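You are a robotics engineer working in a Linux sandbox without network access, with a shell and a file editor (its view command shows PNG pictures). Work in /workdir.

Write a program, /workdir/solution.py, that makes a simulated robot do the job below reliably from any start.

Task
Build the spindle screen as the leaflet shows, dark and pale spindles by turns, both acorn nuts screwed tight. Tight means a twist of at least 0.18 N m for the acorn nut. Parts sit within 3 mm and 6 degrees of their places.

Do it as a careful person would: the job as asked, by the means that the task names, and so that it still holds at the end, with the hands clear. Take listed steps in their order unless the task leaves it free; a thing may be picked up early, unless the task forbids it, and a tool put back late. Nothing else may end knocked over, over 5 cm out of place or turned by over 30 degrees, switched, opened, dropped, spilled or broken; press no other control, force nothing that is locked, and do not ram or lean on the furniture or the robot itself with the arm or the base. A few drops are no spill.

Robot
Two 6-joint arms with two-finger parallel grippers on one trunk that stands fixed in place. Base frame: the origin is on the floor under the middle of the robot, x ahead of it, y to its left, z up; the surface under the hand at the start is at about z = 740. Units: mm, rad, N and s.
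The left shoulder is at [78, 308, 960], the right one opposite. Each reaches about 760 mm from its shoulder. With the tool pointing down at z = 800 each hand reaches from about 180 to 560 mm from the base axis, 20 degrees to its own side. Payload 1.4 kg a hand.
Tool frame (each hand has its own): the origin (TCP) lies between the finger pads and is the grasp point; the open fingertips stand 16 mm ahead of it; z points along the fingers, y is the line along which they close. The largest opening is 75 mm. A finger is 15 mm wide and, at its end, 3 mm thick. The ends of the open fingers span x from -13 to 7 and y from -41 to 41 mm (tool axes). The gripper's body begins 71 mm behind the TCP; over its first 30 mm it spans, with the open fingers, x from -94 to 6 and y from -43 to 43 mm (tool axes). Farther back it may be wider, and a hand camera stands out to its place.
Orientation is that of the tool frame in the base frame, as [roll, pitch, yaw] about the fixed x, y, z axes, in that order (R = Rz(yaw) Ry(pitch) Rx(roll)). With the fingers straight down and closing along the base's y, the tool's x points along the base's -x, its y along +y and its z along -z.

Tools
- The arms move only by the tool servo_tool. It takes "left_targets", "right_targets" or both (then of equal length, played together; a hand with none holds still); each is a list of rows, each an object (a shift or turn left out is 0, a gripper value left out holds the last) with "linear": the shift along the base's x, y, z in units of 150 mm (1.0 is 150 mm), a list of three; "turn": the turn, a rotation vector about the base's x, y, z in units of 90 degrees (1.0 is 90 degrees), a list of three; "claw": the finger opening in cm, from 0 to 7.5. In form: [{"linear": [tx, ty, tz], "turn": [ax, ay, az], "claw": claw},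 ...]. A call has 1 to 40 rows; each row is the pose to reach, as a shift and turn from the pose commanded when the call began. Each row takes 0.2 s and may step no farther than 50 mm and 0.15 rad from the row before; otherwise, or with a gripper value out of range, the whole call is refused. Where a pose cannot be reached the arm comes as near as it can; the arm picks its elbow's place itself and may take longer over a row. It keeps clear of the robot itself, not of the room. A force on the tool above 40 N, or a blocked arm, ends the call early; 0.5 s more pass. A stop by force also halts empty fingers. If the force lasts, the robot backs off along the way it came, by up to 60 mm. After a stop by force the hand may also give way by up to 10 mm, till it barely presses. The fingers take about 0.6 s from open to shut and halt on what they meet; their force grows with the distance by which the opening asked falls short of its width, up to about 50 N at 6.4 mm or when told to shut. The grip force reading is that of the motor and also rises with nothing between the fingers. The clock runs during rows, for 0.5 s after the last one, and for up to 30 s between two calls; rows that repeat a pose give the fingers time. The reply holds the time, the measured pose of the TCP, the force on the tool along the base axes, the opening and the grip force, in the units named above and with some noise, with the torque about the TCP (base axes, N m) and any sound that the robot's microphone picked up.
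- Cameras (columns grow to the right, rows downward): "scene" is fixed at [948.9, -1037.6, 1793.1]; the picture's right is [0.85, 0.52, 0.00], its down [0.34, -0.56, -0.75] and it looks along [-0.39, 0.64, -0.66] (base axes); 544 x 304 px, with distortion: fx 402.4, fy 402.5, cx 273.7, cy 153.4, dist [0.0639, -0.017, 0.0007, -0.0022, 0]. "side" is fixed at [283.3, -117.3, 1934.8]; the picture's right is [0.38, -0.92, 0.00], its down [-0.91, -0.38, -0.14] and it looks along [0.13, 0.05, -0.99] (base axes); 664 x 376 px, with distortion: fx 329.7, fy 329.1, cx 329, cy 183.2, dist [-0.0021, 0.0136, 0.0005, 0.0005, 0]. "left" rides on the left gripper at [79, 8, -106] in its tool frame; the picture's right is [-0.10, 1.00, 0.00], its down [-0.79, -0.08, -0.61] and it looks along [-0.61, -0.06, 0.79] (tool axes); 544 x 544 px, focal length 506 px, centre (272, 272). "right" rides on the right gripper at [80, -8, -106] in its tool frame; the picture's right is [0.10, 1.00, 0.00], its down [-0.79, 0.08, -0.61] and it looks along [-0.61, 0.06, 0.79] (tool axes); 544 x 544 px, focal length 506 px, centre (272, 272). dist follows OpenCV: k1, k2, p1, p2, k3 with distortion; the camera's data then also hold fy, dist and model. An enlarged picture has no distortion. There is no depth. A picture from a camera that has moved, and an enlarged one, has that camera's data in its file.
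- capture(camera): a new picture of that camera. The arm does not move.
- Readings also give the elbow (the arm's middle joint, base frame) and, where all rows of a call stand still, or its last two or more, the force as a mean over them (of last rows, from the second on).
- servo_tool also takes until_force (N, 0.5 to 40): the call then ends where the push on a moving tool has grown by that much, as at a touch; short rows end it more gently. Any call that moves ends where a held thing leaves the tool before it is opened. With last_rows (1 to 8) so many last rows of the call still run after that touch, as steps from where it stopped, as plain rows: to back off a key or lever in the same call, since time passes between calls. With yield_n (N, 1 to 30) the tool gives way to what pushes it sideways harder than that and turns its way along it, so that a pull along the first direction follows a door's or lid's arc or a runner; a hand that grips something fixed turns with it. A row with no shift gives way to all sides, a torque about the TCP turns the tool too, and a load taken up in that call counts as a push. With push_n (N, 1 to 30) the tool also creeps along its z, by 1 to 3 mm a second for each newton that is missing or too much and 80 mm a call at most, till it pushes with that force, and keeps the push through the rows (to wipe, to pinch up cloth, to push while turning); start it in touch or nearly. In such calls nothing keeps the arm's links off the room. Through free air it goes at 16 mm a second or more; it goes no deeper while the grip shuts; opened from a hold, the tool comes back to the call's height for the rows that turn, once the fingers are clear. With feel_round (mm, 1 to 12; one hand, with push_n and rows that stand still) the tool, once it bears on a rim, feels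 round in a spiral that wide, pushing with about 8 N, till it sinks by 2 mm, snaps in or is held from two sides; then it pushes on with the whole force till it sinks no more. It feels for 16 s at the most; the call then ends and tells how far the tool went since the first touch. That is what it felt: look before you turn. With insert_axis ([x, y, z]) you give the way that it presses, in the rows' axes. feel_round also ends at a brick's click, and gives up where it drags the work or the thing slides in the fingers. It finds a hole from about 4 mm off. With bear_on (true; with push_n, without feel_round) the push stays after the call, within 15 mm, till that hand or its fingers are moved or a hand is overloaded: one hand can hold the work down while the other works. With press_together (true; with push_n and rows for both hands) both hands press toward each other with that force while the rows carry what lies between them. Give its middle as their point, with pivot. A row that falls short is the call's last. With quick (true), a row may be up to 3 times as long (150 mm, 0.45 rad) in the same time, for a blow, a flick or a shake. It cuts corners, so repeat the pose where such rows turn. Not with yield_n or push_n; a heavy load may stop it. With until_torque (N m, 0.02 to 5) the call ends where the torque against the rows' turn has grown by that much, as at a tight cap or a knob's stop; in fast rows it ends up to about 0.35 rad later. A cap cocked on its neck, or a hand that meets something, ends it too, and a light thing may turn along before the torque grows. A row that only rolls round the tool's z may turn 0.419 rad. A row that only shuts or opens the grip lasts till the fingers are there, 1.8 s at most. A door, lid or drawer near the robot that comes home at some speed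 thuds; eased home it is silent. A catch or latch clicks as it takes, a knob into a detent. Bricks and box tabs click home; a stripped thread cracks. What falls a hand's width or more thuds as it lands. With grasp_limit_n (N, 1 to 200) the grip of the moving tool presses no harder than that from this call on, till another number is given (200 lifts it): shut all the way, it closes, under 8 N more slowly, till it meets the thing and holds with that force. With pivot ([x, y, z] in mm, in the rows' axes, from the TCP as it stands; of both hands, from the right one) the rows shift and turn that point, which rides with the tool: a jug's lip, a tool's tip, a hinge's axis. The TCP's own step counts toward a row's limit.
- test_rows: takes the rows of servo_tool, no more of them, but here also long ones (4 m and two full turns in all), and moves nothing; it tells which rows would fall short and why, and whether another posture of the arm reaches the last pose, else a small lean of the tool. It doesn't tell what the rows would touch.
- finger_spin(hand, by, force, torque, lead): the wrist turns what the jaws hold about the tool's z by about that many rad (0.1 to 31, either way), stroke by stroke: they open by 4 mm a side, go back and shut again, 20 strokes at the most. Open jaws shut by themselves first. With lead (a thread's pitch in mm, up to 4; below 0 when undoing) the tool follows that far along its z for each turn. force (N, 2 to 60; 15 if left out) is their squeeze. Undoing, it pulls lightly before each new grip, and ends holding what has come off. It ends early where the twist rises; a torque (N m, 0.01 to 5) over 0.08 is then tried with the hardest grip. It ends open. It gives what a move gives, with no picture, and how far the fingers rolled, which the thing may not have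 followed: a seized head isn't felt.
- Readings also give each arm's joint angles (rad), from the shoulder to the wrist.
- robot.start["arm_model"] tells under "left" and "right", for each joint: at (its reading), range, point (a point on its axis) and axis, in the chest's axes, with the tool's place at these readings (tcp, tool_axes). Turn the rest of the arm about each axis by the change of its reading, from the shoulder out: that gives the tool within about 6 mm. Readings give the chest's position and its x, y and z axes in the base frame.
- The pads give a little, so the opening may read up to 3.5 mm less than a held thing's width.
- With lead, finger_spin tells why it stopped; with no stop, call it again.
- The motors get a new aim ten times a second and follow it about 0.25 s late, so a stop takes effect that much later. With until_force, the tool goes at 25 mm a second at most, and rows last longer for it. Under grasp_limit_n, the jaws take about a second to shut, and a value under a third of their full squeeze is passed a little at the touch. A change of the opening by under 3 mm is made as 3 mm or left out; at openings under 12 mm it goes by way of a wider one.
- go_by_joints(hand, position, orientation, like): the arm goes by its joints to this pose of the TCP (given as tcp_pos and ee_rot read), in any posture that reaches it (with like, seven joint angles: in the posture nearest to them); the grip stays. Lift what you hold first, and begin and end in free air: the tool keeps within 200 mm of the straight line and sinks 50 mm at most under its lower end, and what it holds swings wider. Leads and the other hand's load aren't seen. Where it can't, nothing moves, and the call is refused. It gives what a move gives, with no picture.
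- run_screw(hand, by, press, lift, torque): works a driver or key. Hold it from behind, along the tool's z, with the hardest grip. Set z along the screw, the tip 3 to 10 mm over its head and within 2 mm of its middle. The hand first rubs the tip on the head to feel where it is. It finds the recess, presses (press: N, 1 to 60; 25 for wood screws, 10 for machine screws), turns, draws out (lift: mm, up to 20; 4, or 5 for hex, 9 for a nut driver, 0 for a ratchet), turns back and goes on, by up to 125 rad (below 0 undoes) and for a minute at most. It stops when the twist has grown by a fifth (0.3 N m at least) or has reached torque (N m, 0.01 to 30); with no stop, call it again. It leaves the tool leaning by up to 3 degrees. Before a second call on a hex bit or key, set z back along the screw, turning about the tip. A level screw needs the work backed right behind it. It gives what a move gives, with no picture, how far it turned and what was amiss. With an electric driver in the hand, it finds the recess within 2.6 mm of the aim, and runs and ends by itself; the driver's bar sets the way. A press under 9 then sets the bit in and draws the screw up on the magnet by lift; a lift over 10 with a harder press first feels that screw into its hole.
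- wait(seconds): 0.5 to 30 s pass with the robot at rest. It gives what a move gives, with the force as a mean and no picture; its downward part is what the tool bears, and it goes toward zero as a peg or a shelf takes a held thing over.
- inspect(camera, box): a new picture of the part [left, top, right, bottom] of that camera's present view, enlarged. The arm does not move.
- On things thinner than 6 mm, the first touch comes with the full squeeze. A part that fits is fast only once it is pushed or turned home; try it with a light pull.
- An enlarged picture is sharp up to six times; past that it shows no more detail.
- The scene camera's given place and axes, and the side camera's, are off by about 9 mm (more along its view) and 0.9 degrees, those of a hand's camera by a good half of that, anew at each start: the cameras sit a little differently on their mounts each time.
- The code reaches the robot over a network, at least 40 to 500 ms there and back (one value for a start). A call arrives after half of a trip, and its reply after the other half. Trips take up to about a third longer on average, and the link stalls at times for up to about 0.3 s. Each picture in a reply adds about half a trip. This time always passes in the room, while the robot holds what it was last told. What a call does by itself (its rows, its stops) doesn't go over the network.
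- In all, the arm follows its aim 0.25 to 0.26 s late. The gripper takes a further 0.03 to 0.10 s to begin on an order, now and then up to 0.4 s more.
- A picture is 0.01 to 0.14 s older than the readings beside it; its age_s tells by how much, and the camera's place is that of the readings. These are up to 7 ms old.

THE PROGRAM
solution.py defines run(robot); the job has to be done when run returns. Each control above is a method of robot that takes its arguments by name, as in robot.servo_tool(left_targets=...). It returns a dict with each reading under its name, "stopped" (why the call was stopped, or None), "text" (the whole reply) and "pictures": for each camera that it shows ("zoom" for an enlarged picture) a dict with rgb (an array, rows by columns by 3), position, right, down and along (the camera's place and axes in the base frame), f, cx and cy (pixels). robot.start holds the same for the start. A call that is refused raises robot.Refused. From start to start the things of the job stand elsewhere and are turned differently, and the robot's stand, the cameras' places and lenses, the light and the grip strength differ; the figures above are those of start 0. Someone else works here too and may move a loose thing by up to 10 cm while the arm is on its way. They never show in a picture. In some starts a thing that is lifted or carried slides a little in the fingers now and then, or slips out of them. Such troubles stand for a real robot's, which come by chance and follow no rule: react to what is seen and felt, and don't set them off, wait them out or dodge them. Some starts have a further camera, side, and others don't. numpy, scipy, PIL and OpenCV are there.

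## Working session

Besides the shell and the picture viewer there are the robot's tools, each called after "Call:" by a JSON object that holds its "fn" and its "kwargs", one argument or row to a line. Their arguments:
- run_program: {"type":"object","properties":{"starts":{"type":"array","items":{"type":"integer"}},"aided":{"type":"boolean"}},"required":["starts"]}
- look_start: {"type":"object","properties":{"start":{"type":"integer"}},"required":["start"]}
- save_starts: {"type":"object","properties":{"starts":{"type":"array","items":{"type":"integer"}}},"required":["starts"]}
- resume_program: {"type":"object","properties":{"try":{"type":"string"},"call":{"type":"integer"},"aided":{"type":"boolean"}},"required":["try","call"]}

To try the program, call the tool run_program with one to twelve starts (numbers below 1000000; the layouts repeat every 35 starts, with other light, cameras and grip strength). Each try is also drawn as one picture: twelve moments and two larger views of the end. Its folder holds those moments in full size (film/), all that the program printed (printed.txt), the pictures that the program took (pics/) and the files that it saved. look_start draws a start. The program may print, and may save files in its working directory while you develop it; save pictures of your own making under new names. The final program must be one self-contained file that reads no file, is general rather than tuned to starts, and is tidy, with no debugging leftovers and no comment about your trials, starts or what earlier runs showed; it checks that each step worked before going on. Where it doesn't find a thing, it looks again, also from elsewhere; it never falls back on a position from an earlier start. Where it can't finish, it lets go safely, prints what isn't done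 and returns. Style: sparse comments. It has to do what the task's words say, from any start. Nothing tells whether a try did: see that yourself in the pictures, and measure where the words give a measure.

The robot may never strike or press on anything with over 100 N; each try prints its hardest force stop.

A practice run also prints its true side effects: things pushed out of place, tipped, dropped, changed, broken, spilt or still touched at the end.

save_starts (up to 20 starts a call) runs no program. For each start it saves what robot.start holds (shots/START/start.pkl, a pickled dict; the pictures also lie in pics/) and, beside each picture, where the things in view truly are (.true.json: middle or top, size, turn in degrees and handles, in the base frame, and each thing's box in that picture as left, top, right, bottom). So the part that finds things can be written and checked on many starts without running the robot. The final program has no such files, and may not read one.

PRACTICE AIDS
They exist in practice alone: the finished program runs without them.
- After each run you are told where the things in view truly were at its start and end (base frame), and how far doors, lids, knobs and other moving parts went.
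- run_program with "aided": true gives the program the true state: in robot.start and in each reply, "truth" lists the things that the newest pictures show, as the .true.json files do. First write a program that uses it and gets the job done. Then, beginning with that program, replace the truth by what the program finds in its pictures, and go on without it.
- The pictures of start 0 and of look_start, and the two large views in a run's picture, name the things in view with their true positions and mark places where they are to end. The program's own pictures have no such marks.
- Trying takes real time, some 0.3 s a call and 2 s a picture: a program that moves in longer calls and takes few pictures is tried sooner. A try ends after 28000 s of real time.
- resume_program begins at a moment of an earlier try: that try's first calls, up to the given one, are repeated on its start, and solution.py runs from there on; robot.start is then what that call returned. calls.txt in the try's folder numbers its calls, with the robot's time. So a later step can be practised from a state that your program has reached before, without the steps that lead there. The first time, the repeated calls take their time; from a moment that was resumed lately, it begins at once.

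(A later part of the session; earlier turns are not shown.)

```bash
cd /workdir; sed -n 1,40p runs/026_start1137/log.txt | cut -c1-230; echo ...; sed -n 452,545p runs/026_start1137/log.txt | cut -c1-230
```

```text
[0 0s] ===== 0 finding the parts
[2 4s]   pic 1 side explore 11.0s jump 2.0 0.1 n 17 bad []
[3 4s]   pic 2 scene explore 3.6s jump 5.1 0.6 n 20 bad []
[5 23s]   pic 3 left explore 1.7s jump 7.4 5.2 n 8 bad []
[7 31s]   pic 4 left explore 0.6s jump 1.0 0.3 n 3 bad []
[9 36s]   pic 5 left explore 1.6s jump 2.4 0.4 n 2 bad []
[11 41s]   pic 6 left explore 0.3s jump 0.5 0.3 n 6 bad []
[15 54s]   pic 7 left explore 0.4s jump 0.5 0.1 n 2 bad []
[18 62s]   pic 8 right explore 0.6s jump 9.2 7.6 n 9 bad []
[20 68s]   pic 9 right explore 1.7s jump 6.2 0.5 n 2 bad []
[22 74s]   pic 10 right explore 1.8s jump 1.7 0.7 n 2 bad []
[24 79s]   pic 11 right study 0.6s jump 0.2 0.3 n 6 bad ['dark spindle']
[26 85s]   pic 12 right study 0.4s jump 0.6 0.4 n 3 bad []
[28 94s] CHECKPOINT 01 28
[28 94s] ===== 1 bringing the plinth within reach
[28 94s] MOVE [452.  112.3] 96.40 [400.  75.] 95.00 2
[32 103s]   pic 13 left study 0.3s jump 0.3 0.3 n 1 bad []
[32 103s] seen True 0.74 [-0.1  0.1  0. ] [0. 0. 0.]
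[34 106s]   pic 14 left study 0.1s jump 0.1 0.1 n 1 bad []
[34 106s] seen True 0.68 [-0.1  0.1  0. ] [0. 0. 0.]
[35 107s] settled 0.67 [ 0.6  0.1 -0.3] [-0.3 -0.   0.2]
[39 118s]   pic 15 right study 0.4s jump 1.1 0.2 n 1 bad []
[39 118s] seen True 0.70 [0.1 0.3 0. ] [0. 0. 0.]
[41 120s]   pic 16 right study 0.1s jump 0.5 0.1 n 1 bad []
[41 120s] seen True 0.66 [0.2 0.4 0. ] [0. 0. 0.]
[43 123s] settled 0.88 [-0.1 -0.5  0.7] [-0.1 -0.1 -0.1]
[44 124s] rods [9.5, 9.5] [array([-2.9, -0.2,  1.3]), array([-5.5, -3.3,  0.6])]
[45 126s]    carry True [([-5.5, 0.4, -9.5], [-0.1, 2.1, 0.4]), ([-4.5, -1.0, -10.0], [-0.6, 1.5, 0.3])] [array([ 0.3, -1.3, -9. ]), array([ 0.6,  1.5, -7.7])] [9.5, 9.5]
[46 128s]    carry True [([-7.4, 0.1, -8.2], [-0.3, 1.9, -0.0]), ([-7.5, -1.8, -8.7], [-0.9, 2.4, 0.9])] [array([ 4.7, -1.3, -6.1]), array([ 4.1,  4.8, -4.4])] [9.5, 9.5]
[47 130s]    carry True [([0.1, -0.1, 3.2], [-0.6, -0.0, 0.8]), ([-1.3, 0.7, 3.6], [0.3, 0.4, 0.5])] [array([-10.2,   1.8,  18.2]), array([-3. , -4.2, 12.4])] [9.5, 9.7]
[52 139s]   pic 17 left study 0.5s jump 7.6 0.1 n 3 bad []
[52 139s]    now [394.3  74.2 740. ] 94.86
[52 139s] CHECKPOINT 02 52
[52 139s] ===== 2 spindle 1 of the lower row
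[52 139s] plan dark spindle 11.06 ('left', [-0.54, 0.54, -0.64, 0.0, -0.0, 44.0])
[56 150s]   pic 18 left study 0.5s jump 1.3 0.2 n 8 bad []
[56 150s] seen True 0.35 [-0.1  0.5  0.2] [0. 0. 0.]
[58 152s]   pic 19 left study 0.4s jump 1.0 0.1 n 7 bad []
[58 152s] seen True 0.30 [-0.1  0.8  0.2] [0. 0. 0.]
[62 157s] settled 0.48 [-0.4  0.2  0.1] [-0.2  0.3 -0.1]
...
[501 883s] ===== 18 checking the upper row
[504 888s]   pic 114 left study 0.3s jump 0.4 0.1 n 17 bad []
[504 888s] ROW 0
[504 888s] CHECKPOINT 19 504
[504 888s] ===== 19 the inlaid rail
[504 888s] plan inlaid rail 7.89 ('left', [-0.34, 0.0, -0.94, 0.0, -0.0, 21.0])
[507 894s]   pic 115 left study 0.1s jump 0.5 0.2 n 3 bad []
[507 894s] seen True 0.61 [-0.1 -0.1 -0. ] [ 0. -0. -0.]
[509 896s]   pic 116 left study 0.5s jump 0.6 0.1 n 2 bad []
[509 896s] seen True 1.32 [-3.9  1.8 -0. ] [ 0.  -0.  -0.4]
[515 904s] settled 2.09 [-2.   0.6 -0.2] [ 0.2  1.1 -0.3]
[516 905s] opening 21.60 [-0.7  3.2  3.8]
[517 906s] TROUBLE Trouble('the fingers missed the inlaid rail') 
[523 926s]   pic 117 left study 0.5s jump 0.4 0.1 n 4 bad []
[523 926s] plan inlaid rail 7.28 ('left', [-0.5, 0.0, -0.87, -21.0, -0.0, 21.0])
[527 935s]   pic 118 left study 0.6s jump 0.8 0.1 n 3 bad []
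[527 935s] seen True 1.04 [-0.3 -0.1  0. ] [-0.  0. -0.]
[529 937s]   pic 119 left study 0.4s jump 0.6 0.2 n 3 bad []
[529 937s] seen True 0.99 [-0.5 -0.2  0. ] [-0.   0.  -0.1]
[530 939s] settled 0.46 [ 0.4 -0.2 -0.1] [ 0.3 -0.   0.4]
[531 940s] opening 21.60 [-1.2  1.5  1.9]
[532 942s] TROUBLE Trouble('the fingers missed the inlaid rail') 
[539 963s]   pic 120 left study 0.6s jump 0.3 0.1 n 5 bad []
[539 963s] plan inlaid rail 7.51 ('left', [-0.5, 0.0, -0.87, 21.0, 0.0, 21.0])
[543 972s]   pic 121 left study 0.1s jump 0.6 0.3 n 3 bad []
[543 972s] seen True 1.06 [-0.   0.1  0. ] [-0. -0.  0.]
[545 974s]   pic 122 left study 0.1s jump 0.5 0.2 n 3 bad []
[545 974s] seen True 1.03 [-0.1  0.1  0. ] [-0. -0.  0.]
[548 978s] settled 1.02 [ 0.6  0.8 -0.2] [ 0.3 -0.2  0.3]
[549 980s] opening 21.60 [-3.4  1.1  6.9]
[550 981s] TROUBLE Trouble('the fingers missed the inlaid rail') 
[557 1004s]   pic 123 left study 0.6s jump 0.2 0.1 n 5 bad []
[557 1004s] MISSING inlaid rail [231.3  88.5 740. ]
[558 1004s]   pic 124 scene explore 2.0s jump 1.1 0.0 n 18 bad []
[559 1004s]   pic 125 side explore 3.0s jump 0.9 0.0 n 20 bad []
[561 1012s]   pic 126 left explore 0.2s jump 0.1 0.1 n 5 bad []
[561 1012s] FOUND inlaid rail [233.6  94.5 740. ]
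[561 1012s] MISSING nut [196.4 456.  740. ]
[563 1018s]   pic 127 left explore 1.0s jump 0.4 0.1 n 3 bad ['inlaid rail']
[563 1018s] FOUND nut [196.  455.4 740. ]
[563 1018s] MISSING nut [197.2 455.  740. ]
[564 1018s]   pic 128 scene explore 1.3s jump 0.4 0.0 n 17 bad ['inlaid rail']
[565 1018s]   pic 129 side explore 0.3s jump 0.2 0.0 n 10 bad []
[567 1024s]   pic 130 left explore 0.4s jump 0.4 0.2 n 2 bad []
[569 1026s]   pic 131 left explore 0.4s jump 0.1 0.1 n 2 bad []
[572 1034s]   pic 132 left explore 0.7s jump 0.4 0.1 n 8 bad []
[574 1039s]   pic 133 left explore 1.2s jump 0.7 0.2 n 5 bad ['inlaid rail']
[577 1047s]   pic 134 right explore 1.0s jump 0.7 0.3 n 3 bad ['inlaid rail']
[579 1052s]   pic 135 left explore 0.5s jump 0.4 0.1 n 2 bad []
[581 1056s]   pic 136 right explore 0.1s jump 0.1 0.1 n 1 bad []
[584 1064s]   pic 137 left explore 0.7s jump 0.9 0.1 n 10 bad []
[586 1070s]   pic 138 left explore 0.4s jump 0.9 0.2 n 3 bad []
[588 1074s]   pic 139 right explore 0.2s jump 0.5 0.0 n 2 bad []
[590 1078s]   pic 140 left explore 0.4s jump 0.3 0.1 n 1 bad []
[592 1082s]   pic 141 right explore 0.2s jump 0.3 0.1 n 1 bad []
[595 1094s]   pic 142 left explore 1.1s jump 0.0 0.0 n 2 bad ['inlaid rail']
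[600 1111s]   pic 143 right study 1.1s jump 0.5 0.1 n 2 bad ['inlaid rail']
[600 1111s] FOUND nut [ 190.1 -166.1  740. ]
[600 1111s] plan inlaid rail 8.43 ('left', [-0.5, 0.0, -0.87, 0.0, 0.0, 21.0])
[606 1130s]   pic 144 left study 0.1s jump 0.6 0.2 n 3 bad []
[606 1130s] seen True 0.78 [-0.4  0.   0. ] [-0.  -0.  -0.1]
[608 1132s]   pic 145 left study 0.1s jump 0.3 0.2 n 3 bad []
[608 1132s] seen True 0.79 [-0.5  0.   0. ] [-0.  -0.  -0.1]
[609 1134s] settled 0.78 [ 0.2 -0.1 -0.7] [-0.1  0.1  0.1]
[610 1135s] opening 21.80 [ 2.  -0.2  2.4]
[611 1136s] TROUBLE Trouble('the fingers missed the inlaid rail') 
[617 1155s]   pic 146 left study 0.6s jump 0.2 0.1 n 5 bad []
[617 1155s] plan inlaid rail 7.80 ('left', [-0.34, 0.0, -0.94, 21.0, 0.0, 21.0])
[620 1162s]   pic 147 left study 0.1s jump 0.5 0.1 n 3 bad []
[620 1162s] seen True 1.00 [-0.3 -0.1  0. ] [-0.  -0.  -0.1]
[622 1164s]   pic 148 left study 0.1s jump 0.1 0.0 n 2 bad []
[622 1164s] seen True 0.96 [-0.3 -0.1  0. ] [-0.  -0.  -0.1]
[623 1166s] settled 0.85 [-0.6 -0.3 -0.6] [-0.   0.1 -0.2]
[624 1167s] opening 21.60 [-1.6  4.1  6.7]
[625 1168s] TROUBLE Trouble('the fingers missed the inlaid rail') 
[631 1187s]   pic 149 left study 0.6s jump 0.3 0.1 n 5 bad []
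[631 1187s] plan inlaid rail 6.91 ('left', [-0.34, 0.0, -0.94, 0.0, 0.0, 21.0])
[634 1194s]   pic 150 left study 0.1s jump 0.3 0.1 n 3 bad []
[634 1194s] seen True 0.96 [-0.1  0.   0. ] [-0.  -0.  -0.1]
[636 1196s]   pic 151 left study 0.1s jump 0.1 0.2 n 2 bad []
[636 1196s] seen True 0.90 [-0.2  0.1  0. ] [-0.  -0.  -0.1]
[637 1197s] settled 1.03 [ 0.8 -0.6 -0. ] [-0.2 -0.1  0.5]
[638 1199s] opening 21.80 [0.4 2.5 6.7]
[639 1201s] TROUBLE Trouble('the fingers missed the inlaid rail') 
[645 1220s]   pic 152 left study 0.6s jump 0.2 0.1 n 5 bad []
[645 1220s] plan inlaid rail 9.13 ('right', [0.64, -0.0, -0.77, 0.0, -0.0, 21.0])
[652 1241s]   pic 153 right study 0.4s jump 1.4 0.1 n 4 bad []
[652 1241s] seen True 1.37 [-0.4  0.1  0. ] [-0.  -0.   0.1]
[654 1244s]   pic 154 right study 0.4s jump 0.9 0.0 n 4 bad []
[654 1244s] seen True 1.35 [-0.5  0.1  0. ] [-0. -0.  0.]
[655 1246s] settled 0.95 [ 0.4 -0.6  0.6] [-0.1  0.1  0.1]
[656 1247s] opening 21.40 [-2.8 -3.5  1.2]
[657 1248s] TROUBLE Trouble('the fingers missed the inlaid rail') 
[657 1248s] GAVE UP the inlaid rail the fingers missed the inlaid rail
```

```bash
cd /workdir; cat dev/wrap.py; cat dev/ov.py; ls runs/026_start1137 runs/026_start1137/film; ls runs/026_start1137/ov | head -5; ls runs/026_start1137/ov | wc -l
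```

```text
"""dev wrapper: logging, overlays, checkpoints"""
import sys,os,copy,traceback,io; sys.path.insert(0,'/workdir/dev')
from util import *
import main as M
class Rec:
    def __init__(s,robot): s.r=robot; s.start=robot.start; s.Refused=robot.Refused; s.n=0; s.t=0; s.truth=None
    def __getattr__(s,name):
        f=getattr(s.r,name)
        def g(**k):
            s.n+=1; r=f(**k); s.t=r.get('time',s.t); s.truth=r.get('truth') or s.truth
            if r.get('stopped') or 'short by' in r['text'] or name not in('servo_tool','capture','inspect','test_rows'): note('!!',name,r.get('stopped'),[l for l in r['text'].split('\n') if not l.startswith(('left_','right_','chest','time'))])
            elif any(x in r['text'] for x in('thud','click','crack','sound','heard')): note('SOUND',[l for l in r['text'].split('\n') if not l.startswith(('left_','right_','chest','time'))])
            return r
        return g
REC=None; LOG=None; T0=time.time(); NP=[0]
def fmt(v):
    if isinstance(v,(float,np.floating)): return '%.2f'%v
    if isinstance(v,np.ndarray) and v.shape==(6,): return '%s %s'%(v[:3].round(1),np.degrees(v[3:]).round(1))
    if isinstance(v,np.ndarray): return str(v.round(1))
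    if isinstance(v,Body): return v.name
    return str(v)
def note(*a):
    line='[%d %.0fs] '%(REC.n if REC else 0,REC.t if REC else 0)+' '.join(fmt(v) for v in a)
    if LOG: LOG.write(line+'\n'); LOG.flush()
    else: print(line)
M.note=note
def dump(w,path,extra=None):
    r=w.robot; w.robot=None; wide=w.wide
    try: pickle.dump((w,extra),open(path,'wb'))
    finally: w.robot=r
def slim(view):
    return dict(name=view.name,png=cv2.imencode('.png',view.rgb)[1],f=view.f,cx=view.centre[0],cy=view.centre[1])
def load(path):
    w,p=pickle.load(open(path,'rb'))
    if isinstance(p,dict) and 'png' in p:
        cam=w.cameras[p['name']] if p['name'] in w.cameras else w.arms[p['name']=='right'].camera
        return w,View(p['name'],{**p,'rgb':cv2.imdecode(p['png'],1)},cam)
    return w,p
def instrument(keep=True):
    os.makedirs('ov',exist_ok=True); depth=[0]
    def wrapm(name):
        f=getattr(World,name)
        def g(w,view,*a,**k):
            if depth[0]: return f(w,view,*a,**k)
            NP[0]+=1; n=NP[0]; t=time.process_time()
            if keep: dump(w,'ov/%03d.pkl'%n,slim(view))
            C=view.camera.world(); depth[0]=1
            try: th=f(w,view,*a,**k)
            finally: depth[0]=0
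            d=difference(C,view.camera.world())
            note('  pic',n,view.name,name,'%.1fs'%(time.process_time()-t),'jump %.1f %.1f'%(np.linalg.norm(d[:3]),np.degrees(np.linalg.norm(d[3:]))),'n',len(th),'bad',[b.name for b in th if not th[b]])
            cv2.imwrite('ov/%03d.jpg'%n,overlay(w,view,th,text='%d %s'%(n,view.name))[...,::-1],[1,88])
            return th
        setattr(World,name,g)
    wrapm('study'); wrapm('explore')
def begin(robot,keep=True,resume=None):
    global REC,LOG
    REC=Rec(robot); LOG=open('log.txt','w'); instrument(keep)
    if resume:
        w,n=pickle.load(open(resume,'rb')); w.robot=REC; REC.n=n
        for a in w.arms: a.update(robot.start); a.__dict__.setdefault("calibrated",True)
    else: w=M.Builder(REC)
    return w
def checkpoint(w,name):
    dump(w,'ck_%s.pkl'%name,REC.n); note('CHECKPOINT',name,REC.n)
def guarded(f):
    try: f()
    except Exception: note('CRASH',traceback.format_exc()); print(traceback.format_exc()[-600:])
    note('END real %.0fs cpu %.0fs'%(time.time()-T0,time.process_time()))
import sys,glob,cv2; sys.path.insert(0,'/workdir/dev')
from show import sheet
run=glob.glob('/workdir/runs/'+sys.argv[1]+'*')[0]; ns=[]
for a in sys.argv[4:]:
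    ns+=list(range(int(a.split('-')[0]),int(a.split('-')[-1])+1))
sheet([im[...,::-1] for n in ns if (im:=cv2.imread(run+'/ov/%03d.jpg'%n)) is not None],cols=int(sys.argv[2]),w=int(sys.argv[3]))
runs/026_start1137:
calls.txt
ck_01.pkl
ck_02.pkl
ck_03.pkl
ck_04.pkl
ck_05.pkl
ck_06.pkl
ck_07.pkl
ck_08.pkl
ck_09.pkl
ck_10.pkl
ck_11.pkl
ck_12.pkl
ck_13.pkl
ck_14.pkl
ck_15.pkl
ck_16.pkl
ck_17.pkl
ck_18.pkl
ck_19.pkl
film
film.png
log.txt
ov
pics
printed.txt
solution.py

runs/026_start1137/film:
00_0s.png
01_48s.png
02_85s.png
03_147s.png
04_215s.png
05_307s.png
06_434s.png
07_597s.png
08_782s.png
09_966s.png
10_1132s.png
11_1264s.png
001.jpg
001.pkl
002.jpg
002.pkl
003.jpg
308
```

```bash
cd /workdir; python dev/ov.py 026_start1137 3 520 5 9 10 115 116 117 118 119 126; cp /tmp/m.png /tmp/m1.png
```

```text
(no output)
```

View /tmp/m1.png

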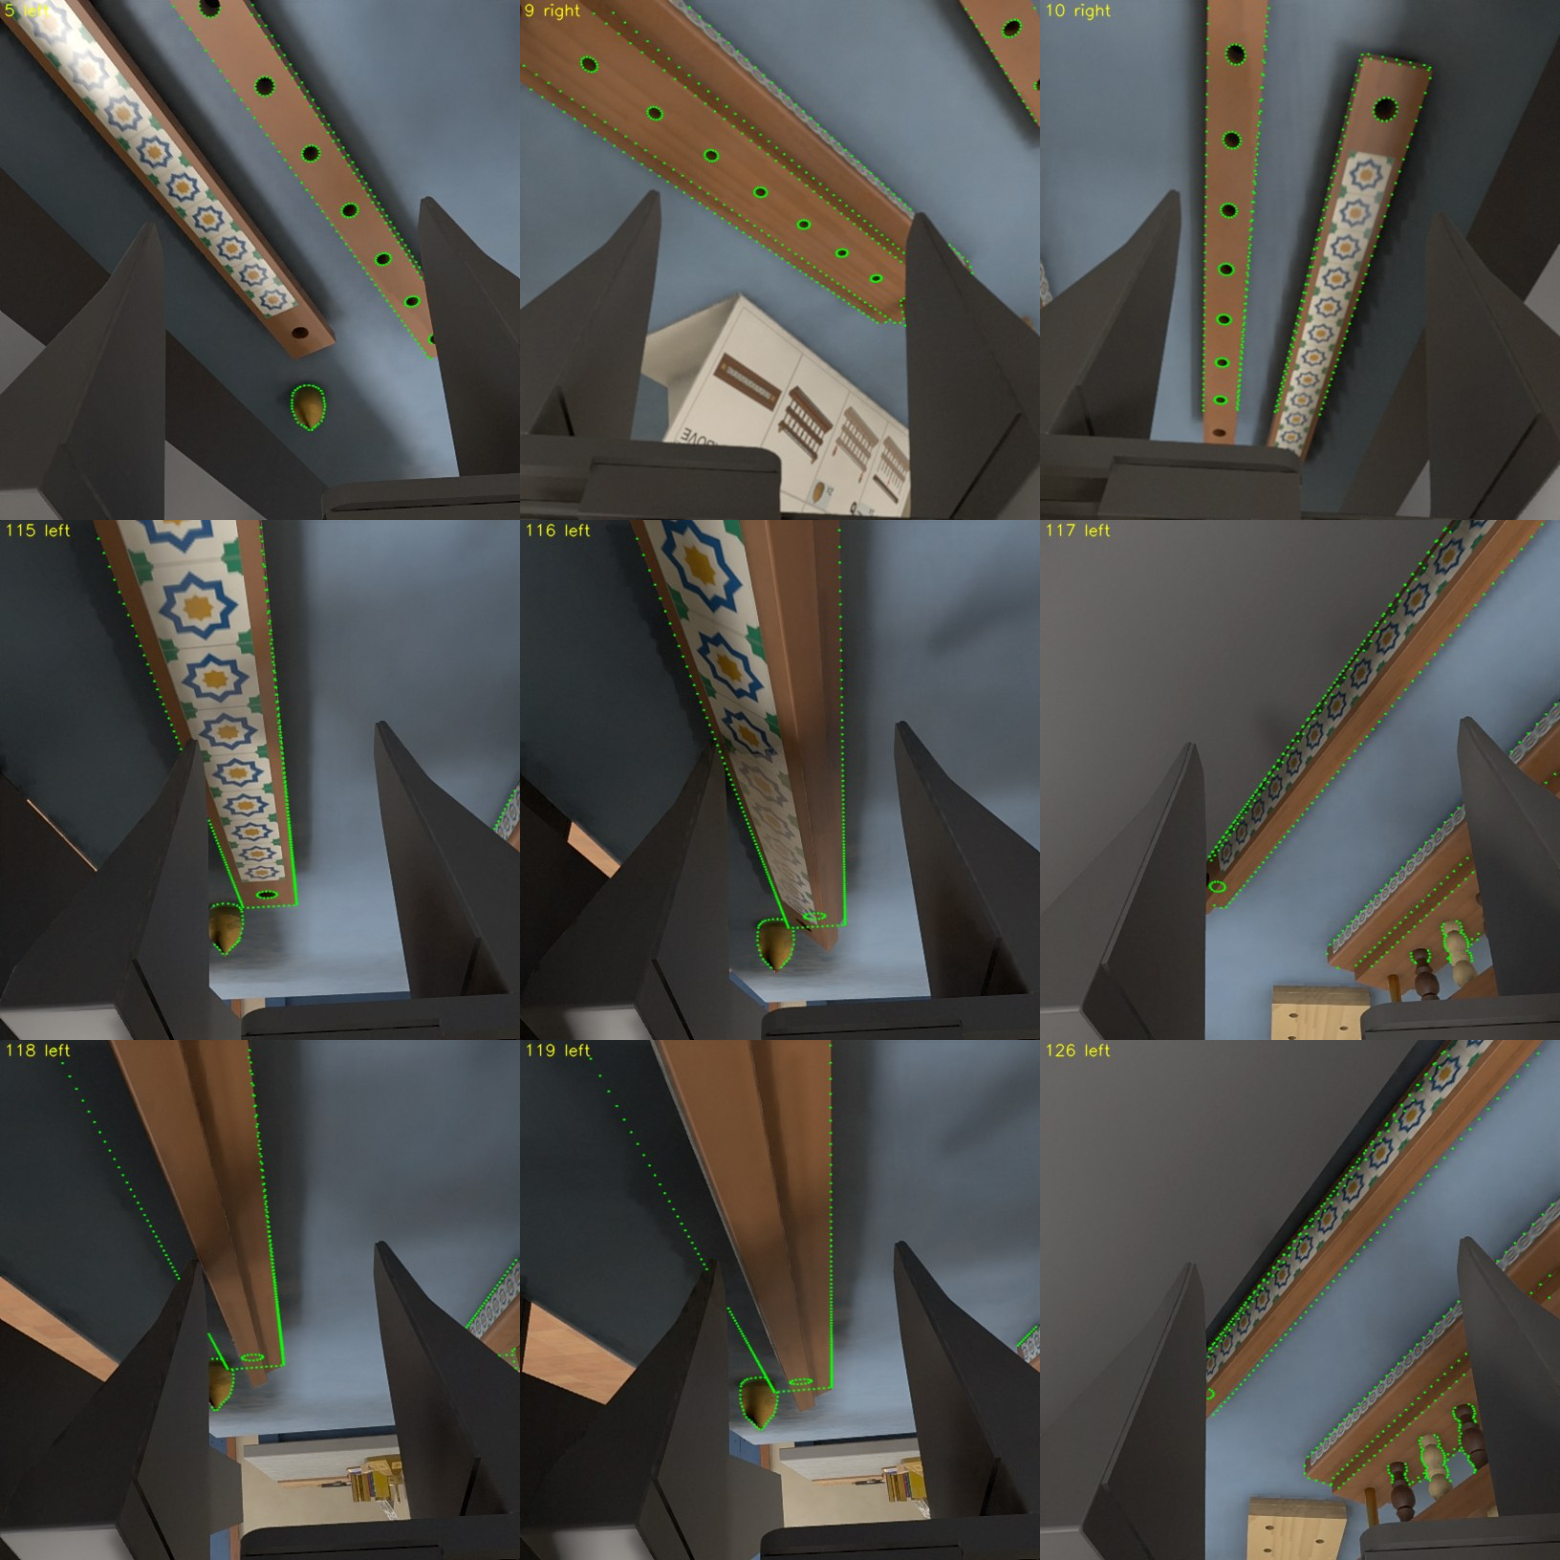

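```bash
cd /workdir; sed -n 14,40p runs/026_start1141/log.txt | cut -c1-200; echo ...; sed -n 236,300p runs/026_start1141/log.txt | cut -c1-200 | uniq -c -f2
```

```text
[28 95s] CHECKPOINT 01 28
[28 95s] ===== 1 bringing the plinth within reach
[28 95s] MOVE [541.4 -12.5] 83.68 [430. -15.] 90.00 2
[28 95s] plan pierced rail 10.89 ('left', [0.0, 0.0, -1.0, 0.0, 0.0, 21.0])
[32 109s]   pic 13 left study 0.4s jump 0.6 0.1 n 3 bad []
[32 109s] seen True 0.42 [ 2.3 -0.2 -0. ] [-0.  -0.  -0.5]
[34 112s]   pic 14 left study 0.5s jump 0.8 0.1 n 3 bad ['inlaid rail']
[34 112s] seen True 0.35 [ 2.4 -0.2 -0. ] [-0.  -0.  -0.4]
[36 116s] settled 1.16 [-1.1 -0.2  0.3] [0.2 0.  0.2]
[37 117s] opening 25.80 [-6.4  5.2  1.7]
[38 117s]   pic 15 left study 0.5s jump 0.3 0.1 n 3 bad ['inlaid rail']
[41 122s] lifted [-0.1  0.2 23.1] [-0.3 -0.3  0.1] [-0.3 -0.1 -2.5] 25.80
[41 122s] STOW pierced rail [336. 100.] 90.00 18.00
[43 125s]   pic 16 left study 0.4s jump 0.5 0.1 n 2 bad []
[44 127s]    down 18 1.61 20.56 [-2.9  3.3 -0.1]
[45 129s]    down 9 1.34 9.40 [-0.9  0.8  1.4]
[48 132s] set down 1.69 0.34 [-4.7  3.5  7.2]
[51 137s]   pic 17 left study 0.5s jump 0.9 0.3 n 2 bad []
[54 145s]   pic 18 left study 0.4s jump 0.8 0.2 n 1 bad []
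[54 145s] seen True 0.70 [ 0.  -0.3 -0. ] [0. 0. 0.]
[56 148s]   pic 19 left study 0.1s jump 0.4 0.1 n 1 bad []
[56 148s] seen True 0.66 [ 0.1 -0.4 -0. ] [0. 0. 0.]
[58 151s] settled 0.85 [ 0.2 -0.1  0.8] [ 0.2 -0.  -0.1]
[62 161s]   pic 20 right study 0.4s jump 2.1 0.4 n 1 bad []
[62 161s] seen True 1.04 [-0.1  0.1 -0. ] [0. 0. 0.]
[64 164s]   pic 21 right study 0.4s jump 0.3 0.2 n 1 bad []
[64 164s] seen True 1.17 [-4.  -0.5 -0. ] [0. 0. 0.]
...
      1 [289 609s]   pic 65 right study 2.0s jump 1.2 0.3 n 12 bad ['inlaid rail', 'dark rack', 'dark spindle']
      1 [289 609s] ROW 0
      1 [289 609s] CHECKPOINT 10 289
      1 [289 609s] ===== 10 the pierced rail
     13 [289 609s] plan pierced rail -99 None
      1 [289 609s] TROUBLE Trouble('there is no place for the pierced rail') 
     13 [291 620s] plan pierced rail -99 None
      1 [291 620s] TROUBLE Trouble('there is no place for the pierced rail') 
     13 [291 620s] plan pierced rail -99 None
      1 [291 620s] TROUBLE Trouble('there is no place for the pierced rail') 
      1 [291 620s] MISSING pierced rail [336.2  93.8 740. ]
      1 [292 620s]   pic 66 scene explore 4.5s jump 0.4 0.0 n 17 bad []
      1 [293 620s]   pic 67 side explore 2.4s jump 1.3 0.1 n 21 bad []
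      1 [297 640s]   pic 68 left study 0.2s jump 0.5 0.1 n 10 bad []
      1 [297 640s] FOUND pierced rail [339.2  98.1 740. ]
      1 [297 640s] MISSING inlaid rail [286.8  56.9 740. ]
      1 [299 643s]   pic 69 left study 0.2s jump 0.3 0.2 n 9 bad []
      1 [299 643s] FOUND inlaid rail [286.7  56.8 740. ]
      1 [299 643s] MISSING nut [266.8 302.2 740. ]
      1 [301 647s]   pic 70 left study 0.4s jump 0.7 0.3 n 6 bad []
      1 [301 647s] FOUND nut [266.5 302.5 740. ]
      1 [301 647s] MISSING nut [ 371.9 -327.5  740. ]
      1 [303 653s]   pic 71 right study 0.5s jump 1.2 0.3 n 7 bad []
      1 [303 653s] FOUND nut [ 371.8 -327.2  740. ]
      1 [303 653s] plan pierced rail 6.26 ('right', [0.5, 0.0, -0.87, -0.0, -0.0, 21.0])
      1 [307 665s]   pic 72 right study 0.8s jump 1.7 0.3 n 7 bad ['nut']
      1 [307 665s] seen True 0.49 [ 0. -0. -0.] [0. 0. 0.]
      1 [309 669s]   pic 73 right study 1.3s jump 0.3 0.1 n 5 bad ['inlaid rail']
      1 [309 669s] seen True 0.45 [ 0.  -0.1 -0. ] [ 0. -0.  0.]
```

```bash
cd /workdir; sed -n 300,425p runs/026_start1141/log.txt | cut -c1-170
```

```text
[309 669s] seen True 0.45 [ 0.  -0.1 -0. ] [ 0. -0.  0.]
[310 672s] settled 0.67 [-0.5  0.3 -0.2] [0.1 0.1 0.1]
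[311 673s] opening 25.50 [ 0.5 -0.1  3.1]
[312 673s]   pic 74 right study 1.5s jump 0.8 0.2 n 4 bad ['inlaid rail']
[315 680s] lifted [-0.6  0.2 23.7] [ 0.1 -0.1  0.1] [-1.  -0.5 -3.3] 25.50
[318 689s]   pic 75 right study 0.6s jump 0.6 0.3 n 7 bad ['dark spindle']
[320 695s]   pic 76 left study 0.9s jump 0.4 0.1 n 15 bad ['dark spindle']
[322 701s]   pic 77 left study 0.5s jump 0.4 0.1 n 6 bad []
[322 701s] in hand [-0.3  7.3 -1. ] [-1.7 -0.2  1.2] doubt 0.42
[323 703s]    down 134.00 8.16 135.76 [-6.4 -3.4 -3.3]
[324 705s]    down 134.00 2.57 134.06 [-6.1 -4.9 -3.8]
[325 706s]    down 128.00 2.73 127.02 [3.2 1.3 2. ]
[326 707s]    down 123.00 0.78 125.63 [ 0.6 -0.4  1.2]
[327 707s]   pic 78 right study 1.7s jump 0.4 0.2 n 9 bad ['plinth', 'dark rack', 'dark spindle', 'dark spindle', 'dark spindle', 'pale spindle']
[327 707s] in hand [11.1 -6.3 -4.6] [-0.7 -0.4  0.4] doubt 0.91
[328 711s]    down 118.50 6.38 117.38 [-1.9 -1.8 -1.1]
[329 712s]    down 118.00 3.62 117.74 [-7.3 -4.2 -4.1]
[330 713s]    down 117.50 2.06 115.70 [6.2 2.1 0.7]
[331 715s]    down 134.00 4.51 135.64 [-7.  -5.2 -5.8]
[332 715s]   pic 79 right study 0.6s jump 0.3 0.1 n 5 bad []
[334 720s]   pic 80 left study 1.6s jump 0.1 0.2 n 16 bad ['inlaid rail']
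[334 720s] in hand [ 0.1 -0.4 -0.3] [ 0.9 -0.  -0.5] doubt 0.80
[335 724s]    down 134.00 2.59 134.70 [ 1.  -0.3  0.6]
[336 725s]    down 128.00 3.92 124.21 [8.  3.7 2. ]
[337 726s]    down 123.00 2.78 123.83 [-3.6 -2.1 -3.4]
[338 726s]   pic 81 right study 0.6s jump 0.3 0.3 n 6 bad ['dark spindle']
[338 726s] in hand [ 0. -0.  0.] [-0.  -0.1  0. ] doubt 0.83
[339 729s]    down 118.50 5.68 116.29 [ 3.4  2.8 -0.5]
[340 730s]    down 118.00 4.17 120.57 [-2.1 -0.7 -3.2]
[341 731s]    down 117.50 3.96 115.22 [6.9 4.3 1.9]
[342 733s]    down 134.00 5.00 138.66 [1.1 1.  0. ]
[343 733s]   pic 82 right study 0.1s jump 0.3 0.3 n 5 bad []
[345 736s]   pic 83 left study 0.7s jump 0.8 0.1 n 13 bad []
[345 736s] in hand [-0.1  0.  -0.2] [-0.2  0.2  0.1] doubt 0.86
[346 738s]    down 134.00 6.26 128.08 [7.6 4.5 1.5]
[347 740s]    down 134.00 4.00 136.34 [-5.1 -4.5 -4.9]
[348 741s]    down 128.00 2.93 125.32 [8.2 4.1 1.8]
[349 742s]    down 123.00 1.06 124.74 [2.7 1.3 1.6]
[350 742s]   pic 84 right study 0.6s jump 0.2 0.1 n 6 bad ['dark spindle']
[350 742s] in hand [ 0.1 -0.   0.1] [ 0.  -0.2 -0. ] doubt 0.79
[351 745s]    down 118.50 4.96 117.96 [3.2 2.1 1. ]
[352 746s]    down 118.00 2.70 118.07 [-5.4 -3.  -3. ]
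[353 747s]    down 117.50 2.77 115.30 [6.6 4.1 1. ]
[354 749s]    down 134.00 5.13 136.96 [-7.6 -3.4 -5.1]
[355 749s]   pic 85 right study 0.1s jump 0.4 0.3 n 5 bad []
[357 752s]   pic 86 left study 0.6s jump 0.3 0.0 n 3 bad []
[357 752s] in hand [-5.1  5.   1.3] [-2.5  0.3  1. ] doubt 2.10
[358 754s]    down 134.00 5.32 130.18 [6.5 3.7 0.5]
[359 756s]    down 134.00 1.98 132.78 [ 1.6  0.9 -1.6]
[360 757s]    down 128.00 2.04 129.26 [7.  4.3 1. ]
[361 758s]    down 123.00 1.57 124.33 [6.3 3.5 1.6]
[362 758s]   pic 87 right study 0.7s jump 0.8 0.0 n 5 bad ['pierced rail']
[362 758s] in hand [ 2.8 -3.6  1. ] [-0.7 -0.3  0.7] doubt 1.12
[362 758s] TROUBLE Trouble('the pierced rail has moved in the fingers') 
[362 758s] STOW pierced rail [ 304. -380.] 90.00 40.18
[366 774s]   pic 88 right study 0.1s jump 0.0 0.0 n 1 bad []
[367 776s]    down 18 3.74 17.56 [0.  0.3 0.9]
[368 777s]    down 9 1.64 9.57 [-0.5  1.   0.3]
[371 781s] set down 0.59 -0.47 [-1.6  1.1  6.9]
[374 785s]   pic 89 right study 0.4s jump 1.2 0.1 n 1 bad []
[380 803s]   pic 90 right study 1.2s jump 1.7 0.3 n 5 bad ['plinth']
[380 803s] plan pierced rail 7.37 ('right', [0.5, 0.0, -0.87, -0.0, 0.0, 21.0])
[383 811s]   pic 91 right study 0.5s jump 0.2 0.1 n 1 bad []
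[383 811s] seen True 0.61 [10.4  8.3 -0. ] [ 0. -0. -0.]
[385 813s]   pic 92 right study 0.1s jump 0.4 0.0 n 1 bad []
[385 813s] seen True 0.49 [10.   8.2 -0. ] [ 0.  -0.  -0.1]
[388 818s] settled 0.80 [0.1 0.7 0.3] [0.3 0.5 0.8]
[389 819s] opening 25.50 [1.5 1.  0.4]
[390 819s]   pic 93 right study 0.3s jump 1.5 0.0 n 1 bad []
[393 824s] lifted [ 1.7  0.7 22.4] [-0.2 -0.4  0. ] [ 0.4 -0.2 -3.2] 25.50
[396 836s]   pic 94 right study 0.5s jump 0.4 0.2 n 6 bad ['dark spindle']
[399 844s]   pic 95 left study 0.9s jump 0.3 0.1 n 15 bad []
[402 853s]   pic 96 left study 0.4s jump 0.8 0.1 n 5 bad []
[402 853s] in hand [-8.8  4.4  4.5] [-0.9 -0.   0.5] doubt 0.39
[403 855s]    down 134.00 1.68 133.03 [7.1 3.4 1.7]
[404 856s]    down 134.00 0.96 133.91 [7.7 3.8 2.1]
[405 858s]    down 128.00 2.29 130.09 [3.  1.8 1.7]
[406 859s]    down 123.00 1.58 120.87 [6.  4.3 2.1]
[407 859s]   pic 97 right study 1.0s jump 0.7 0.3 n 6 bad ['dark spindle']
[407 859s] in hand [ 1.  -3.2  0.8] [-1.9  0.   1.2] doubt 1.54
[408 862s]    down 118.50 1.36 118.22 [ 3.8  3.3 -0.1]
[409 863s]    push 2.07 113.93 [6.2 3.  0.4]
[410 864s]    push 2.89 112.93 [5.4 4.2 2.2]
[411 866s]    push 3.32 112.41 [6.4 2.6 4.9]
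[411 866s] MISSED
[412 867s]    down 134.00 3.83 133.35 [-5.1 -3.1 -4.4]
[413 867s]   pic 98 right study 0.1s jump 0.2 0.2 n 5 bad []
[415 872s]   pic 99 left study 0.8s jump 1.0 0.2 n 16 bad []
[415 872s] in hand [ 0.2 -0.8 -0.4] [ 2.1  0.2 -1.3] doubt 0.76
[416 875s]    down 134.00 4.21 134.72 [-7.6 -4.4 -3.9]
[417 876s]    down 134.00 2.46 134.34 [1.7 0.8 0.8]
[418 878s]    down 128.00 4.03 126.07 [4.3 0.9 1.6]
[419 879s]    down 123.00 3.00 124.17 [-4.6 -3.  -2.7]
[420 879s]   pic 100 right study 0.7s jump 0.7 0.2 n 6 bad ['dark spindle']
[420 879s] in hand [ 0.  -0.1  0. ] [ 0.  -0.1  0.1] doubt 0.96
[421 881s]    down 118.50 4.10 118.06 [1.4 2.1 2. ]
[422 883s]    down 118.00 2.74 114.81 [4.9 2.9 0.5]
[423 884s]    down 134.00 4.84 136.01 [-6.4 -2.4 -3.3]
[424 884s]   pic 101 right study 0.1s jump 0.4 0.3 n 5 bad []
[426 887s]   pic 102 left study 0.7s jump 0.9 0.1 n 13 bad []
[426 887s] in hand [-0.2  0.1 -0.1] [-0.2  0.2  0.1] doubt 0.76
[427 890s]    down 134.00 4.05 131.37 [4.4 2.6 1.1]
[428 891s]    down 134.00 1.72 131.56 [ 1.6  0.6 -2.2]
[429 892s]    down 128.00 1.73 129.12 [6.  1.9 1.6]
[430 894s]    down 123.00 1.92 122.26 [5.9 3.6 1.6]
[431 894s]   pic 103 right study 0.6s jump 1.1 0.3 n 6 bad ['dark spindle']
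[431 894s] in hand [-0.1 -0.1  0.2] [ 0.1 -0.1 -0. ] doubt 0.54
[432 896s]    down 118.50 1.25 118.62 [4.4 2.8 0.6]
[433 897s]    push 0.65 113.71 [5.  2.9 0.9]
[434 898s]    push 0.72 111.36 [5.5 3.1 2. ]
[435 900s]    push 0.62 109.00 [6.8 3.1 0.6]
[436 901s]    down 97.00 0.32 99.19 [-4.3 -2.7 -3.7]
[437 902s]    down 87.19 0.78 96.29 [ 0.5 -1.3 15.8]
[438 907s]    SHAKE 2.75 87.37 [-3.4 -1.8 -3.5]
[439 908s]    down 75.37 2.07 75.87 [2.7 2.3 0.9]
[440 910s]    down 63.87 1.11 69.81 [ 0.4 -3.2  9.8]
[441 914s]    SHAKE 0.77 69.62 [ 1.5 -1.5  7.4]
[442 916s]    down 57.62 0.57 54.47 [ 2.  -1.2  5.9]
[443 917s]    down 42.47 0.94 41.18 [-0.5  0.   0.9]
[444 919s]    down 29.18 0.55 30.20 [ 0.8 -0.5  1.9]
[445 920s]    home 1.09 25.91 [1.8 0.4 1.4]
[446 921s]    home 1.11 22.71 [ 2.5 -1.3  6.3]
[447 922s]    home 0.94 18.01 [ 0.7 -0.4  3.5]
[448 924s]    home 0.64 14.23 [ 0.4 -1.1  2.4]
[449 925s]    home 0.87 10.44 [ 0.6 -1.5  2.6]
[450 926s]    home 1.10 5.88 [ 0.5 -1.2  0.7]
```

```bash
cd /workdir; sed -n 626,712p runs/026_start1141/log.txt | cut -c1-170; echo ...;  sed -n 862,890p runs/026_start1141/log.txt | cut -c1-220
```

```text
[668 1314s] ROW 0
[668 1314s] CHECKPOINT 19 668
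[668 1314s] ===== 19 the inlaid rail
[668 1314s] plan inlaid rail 10.09 ('left', [-0.64, 0.0, -0.77, 0.0, 0.0, 21.0])
[671 1321s]   pic 149 left study 0.2s jump 0.7 0.0 n 7 bad []
[671 1321s] seen True 0.54 [-0.2  0.  -0. ] [0.  0.  0.1]
[673 1324s]   pic 150 left study 0.5s jump 0.9 0.1 n 5 bad []
[673 1324s] seen True 0.56 [-0.4  0.1 -0. ] [-0.   0.   0.1]
[677 1330s] settled 0.90 [0.  0.3 0.9] [ 0.5 -0.2  0.4]
[678 1332s] opening 33.40 [ 1.7 -0.9 -0.1]
[679 1332s]   pic 151 left study 0.4s jump 0.2 0.0 n 4 bad []
[682 1336s] lifted [ 0.1  0.8 22.6] [ 0.2 -0.2  0.3] [ 0.  -0.8 -5.1] 33.40
[685 1344s]   pic 152 left study 0.4s jump 0.2 0.3 n 2 bad []
[689 1354s]   pic 153 right study 1.0s jump 0.3 0.4 n 19 bad ['nut']
[691 1360s]   pic 154 right study 0.8s jump 1.5 0.4 n 12 bad ['dark spindle', 'dark spindle', 'pale spindle']
[691 1360s] in hand [-1.8  2.   2.6] [-1.5  0.3  0.8] doubt 1.92
[692 1363s]    down 54.00 6.47 52.72 [ 0.1 -0.5 -3.6]
[693 1364s]    down 54.00 2.43 57.50 [-3.7  1.6 -3.9]
[694 1366s]    down 48.00 3.01 46.53 [ 4.9 -2.7  0.6]
[695 1367s]    down 43.00 2.01 45.35 [ 4.4 -2.1  0. ]
[696 1367s]   pic 155 left study 0.5s jump 0.3 0.1 n 2 bad []
[696 1367s] in hand [ 0.4 -0.1  0.6] [ 0.1 -0.5  0.1] doubt 1.10
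[697 1369s]    down 38.50 0.92 37.59 [ 4.8 -2.3  0.5]
[698 1370s]    push 0.91 33.80 [ 3.9 -2.   1.7]
[699 1372s]    push 0.36 32.91 [ 4.3 -1.4  6.6]
[699 1372s] MISSED
[700 1373s]    down 54.00 3.53 54.65 [-5.5  2.7 -3.8]
[701 1373s]   pic 156 left study 0.4s jump 0.1 0.1 n 2 bad []
[703 1377s]   pic 157 right study 0.9s jump 0.3 0.2 n 17 bad ['dark spindle']
[703 1377s] in hand [-0.1 -0.1  0.1] [0.  0.3 0. ] doubt 1.11
[704 1380s]    down 54.00 2.87 54.02 [-6.4  3.7 -3.8]
[705 1381s]    down 48.00 5.24 49.34 [1.5 0.5 0.8]
[706 1383s]    down 43.00 2.08 42.33 [2.  0.  1.2]
[707 1383s]   pic 158 left study 0.4s jump 0.0 0.0 n 2 bad []
[707 1383s] in hand [ 0.  -0.3  0.2] [0.1 0.1 0.3] doubt 1.05
[708 1385s]    down 38.50 1.23 35.40 [ 2.9 -0.7 -0.2]
[709 1386s]    push 0.48 33.80 [ 4.8 -1.8  1.2]
[710 1388s]    push 0.14 33.20 [ 5.3 -2.6  4.8]
[710 1388s] MISSED
[711 1389s]    down 54.00 3.18 54.51 [-3.8  2.5 -2.3]
[712 1389s]   pic 159 left study 0.1s jump 0.1 0.1 n 2 bad []
[714 1392s]   pic 160 right study 0.8s jump 0.6 0.3 n 14 bad []
[714 1392s] in hand [-0.2 -0.   0.1] [ 0.1 -0.1  0. ] doubt 1.05
[715 1395s]    down 54.00 3.79 53.28 [-0.3 -0.2 -2.1]
[716 1396s]    down 48.00 3.23 43.76 [ 7.4 -3.7  1.8]
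[717 1397s]    down 43.00 3.15 43.45 [-0.2  0.4 -1.7]
[718 1397s]   pic 161 left study 0.4s jump 0.1 0.2 n 2 bad []
[718 1397s] in hand [ 0.  -0.   0.1] [0.  0.1 0. ] doubt 1.00
[719 1400s]    down 38.50 1.71 39.48 [ 3.3 -3.   1.1]
[720 1401s]    push 1.94 37.40 [ 0.9 -1.   1.1]
[721 1402s]    push 0.92 33.81 [ 2.8 -1.8  1.7]
[722 1403s]    push 0.90 33.11 [ 4.3 -1.9  5.3]
[723 1405s]    push 0.75 32.34 [ 3.  -1.6  8.2]
[723 1405s] MISSED
[724 1406s]    down 54.00 2.65 50.86 [-6.2  3.1 -3.6]
[725 1406s]   pic 162 left study 0.1s jump 0.1 0.1 n 2 bad []
[727 1409s]   pic 163 right study 0.7s jump 0.7 0.5 n 7 bad []
[727 1409s] in hand [-0.3  0.  -0. ] [-0.   0.2  0. ] doubt 1.18
[728 1412s]    down 54.00 3.54 51.91 [ 2.8 -1.  -1.6]
[729 1413s]    down 48.00 2.44 47.17 [ 6.9 -4.4  0.5]
[730 1414s]    down 43.00 2.79 42.39 [ 6.1 -2.5  1.1]
[731 1414s]   pic 164 left study 0.1s jump 0.2 0.2 n 2 bad []
[731 1414s] in hand [ 0.1 -0.1  0.1] [0.  0.1 0.1] doubt 1.15
[732 1416s]    down 38.50 2.47 38.86 [ 4.4 -3.6 -0.7]
[733 1417s]    down 38.00 2.15 37.16 [ 5.6 -2.6 -0.1]
[734 1419s]    down 37.50 1.24 36.95 [ 6.5 -3.6 -0.1]
[735 1420s]    push 1.20 34.44 [ 6.7 -3.3  1.7]
[736 1421s]    push 0.84 33.22 [ 3.4 -1.6  6.6]
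[736 1421s] MISSED
[737 1423s]    down 54.00 5.12 55.07 [-4.1  2.8 -3.2]
[738 1423s]   pic 165 left study 0.1s jump 0.3 0.2 n 2 bad []
[740 1425s]   pic 166 right study 0.1s jump 0.5 0.0 n 7 bad []
[740 1425s] in hand [-0.1  0.1 -0.1] [ 0.1 -0.1 -0.1] doubt 1.12
[741 1427s]    down 54.00 2.95 54.51 [ 0.2 -0.4 -0.4]
[742 1428s]    down 48.00 3.96 44.45 [ 7.1 -2.6  0.2]
[743 1430s]    down 43.00 2.27 45.15 [-3.7  3.9 -3.2]
[744 1430s]   pic 167 left study 0.1s jump 0.0 0.1 n 2 bad []
[744 1430s] in hand [ 0.  -0.   0.1] [-0.   0.1  0. ] doubt 1.07
[745 1432s]    down 38.50 0.80 41.66 [0.3 1.3 0.7]
[746 1433s]    push 1.24 35.84 [ 1.5 -0.1  0.2]
[747 1434s]    push 0.81 33.52 [ 1.1 -0.2  1.1]
[748 1435s]    push 0.34 32.82 [ 3.6 -0.8  8. ]
[748 1435s] MISSED
[749 1437s]    down 54.00 2.66 49.69 [-3.5  0.8 -3.3]
[749 1437s] TROUBLE Trouble('the inlaid rail does not go in') 
[753 1446s]   pic 168 left study 0.1s jump 0.2 0.2 n 2 bad []
[756 1454s]   pic 169 right study 0.9s jump 0.8 0.3 n 18 bad []
...
[904 1695s]    push 1.15 35.15 [2.9 0.8 1.5]
[905 1696s]    push 1.30 33.22 [1.8 0.1 1.6]
[906 1697s]    push 1.72 32.07 [3.5 1.6 6.2]
[906 1697s] MISSED
[907 1699s]    down 54.00 2.72 51.96 [-4.4 -0.8 -3.9]
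[907 1699s] TROUBLE Trouble('the inlaid rail does not go in') 
[909 1707s] MISSING nut [268.2 293.9 740. ]
[910 1707s]   pic 205 scene explore 0.8s jump 0.5 0.0 n 18 bad []
[911 1707s]   pic 206 side explore 0.8s jump 1.8 0.1 n 13 bad []
[913 1715s]   pic 207 left study 0.4s jump 0.2 0.2 n 3 bad []
[913 1715s] FOUND nut [267.9 302.1 740. ]
[913 1715s] MISSING nut [ 373.6 -327.6  740. ]
[916 1728s]   pic 208 left study 0.1s jump 0.6 0.1 n 3 bad []
[916 1728s] FOUND nut [ 373.9 -327.1  740. ]
[916 1728s] TROUBLE Trouble("the left arm can't get clear") 
[916 1728s] STOW inlaid rail [320.   0.] 90.00 39.00
[916 1728s] TROUBLE Trouble("the left arm can't get clear") 
[916 1728s] TROUBLE Trouble("the left arm can't get clear") 
[916 1728s] STOW inlaid rail [320.   0.] 90.00 39.00
[916 1728s] TROUBLE Trouble("the left arm can't get clear") 
[916 1728s] GAVE UP the inlaid rail the left arm can't get clear
[916 1728s] STOW inlaid rail [320.   0.] 90.00 39.00
[917 1752s] !! servo_tool stopped in row 4 (right hand): the force on the tool changed by as much as was asked; the commanded pose now lies on the row's line, as far along as the tool got ["right joints allow a turn abou
[919 1756s] SOUND ["right joints allow a turn about the tool's z of: [3.316, -0.873]", 'heard: thud']
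[924 1785s] END real 2117s cpu 196s
```

```bash
cd /workdir; python dev/ov.py 026_start1141 3 620 152 153 154 155 157 160 163 166 169; cp /tmp/m.png /tmp/m1.png
```

```text
(no output)
```

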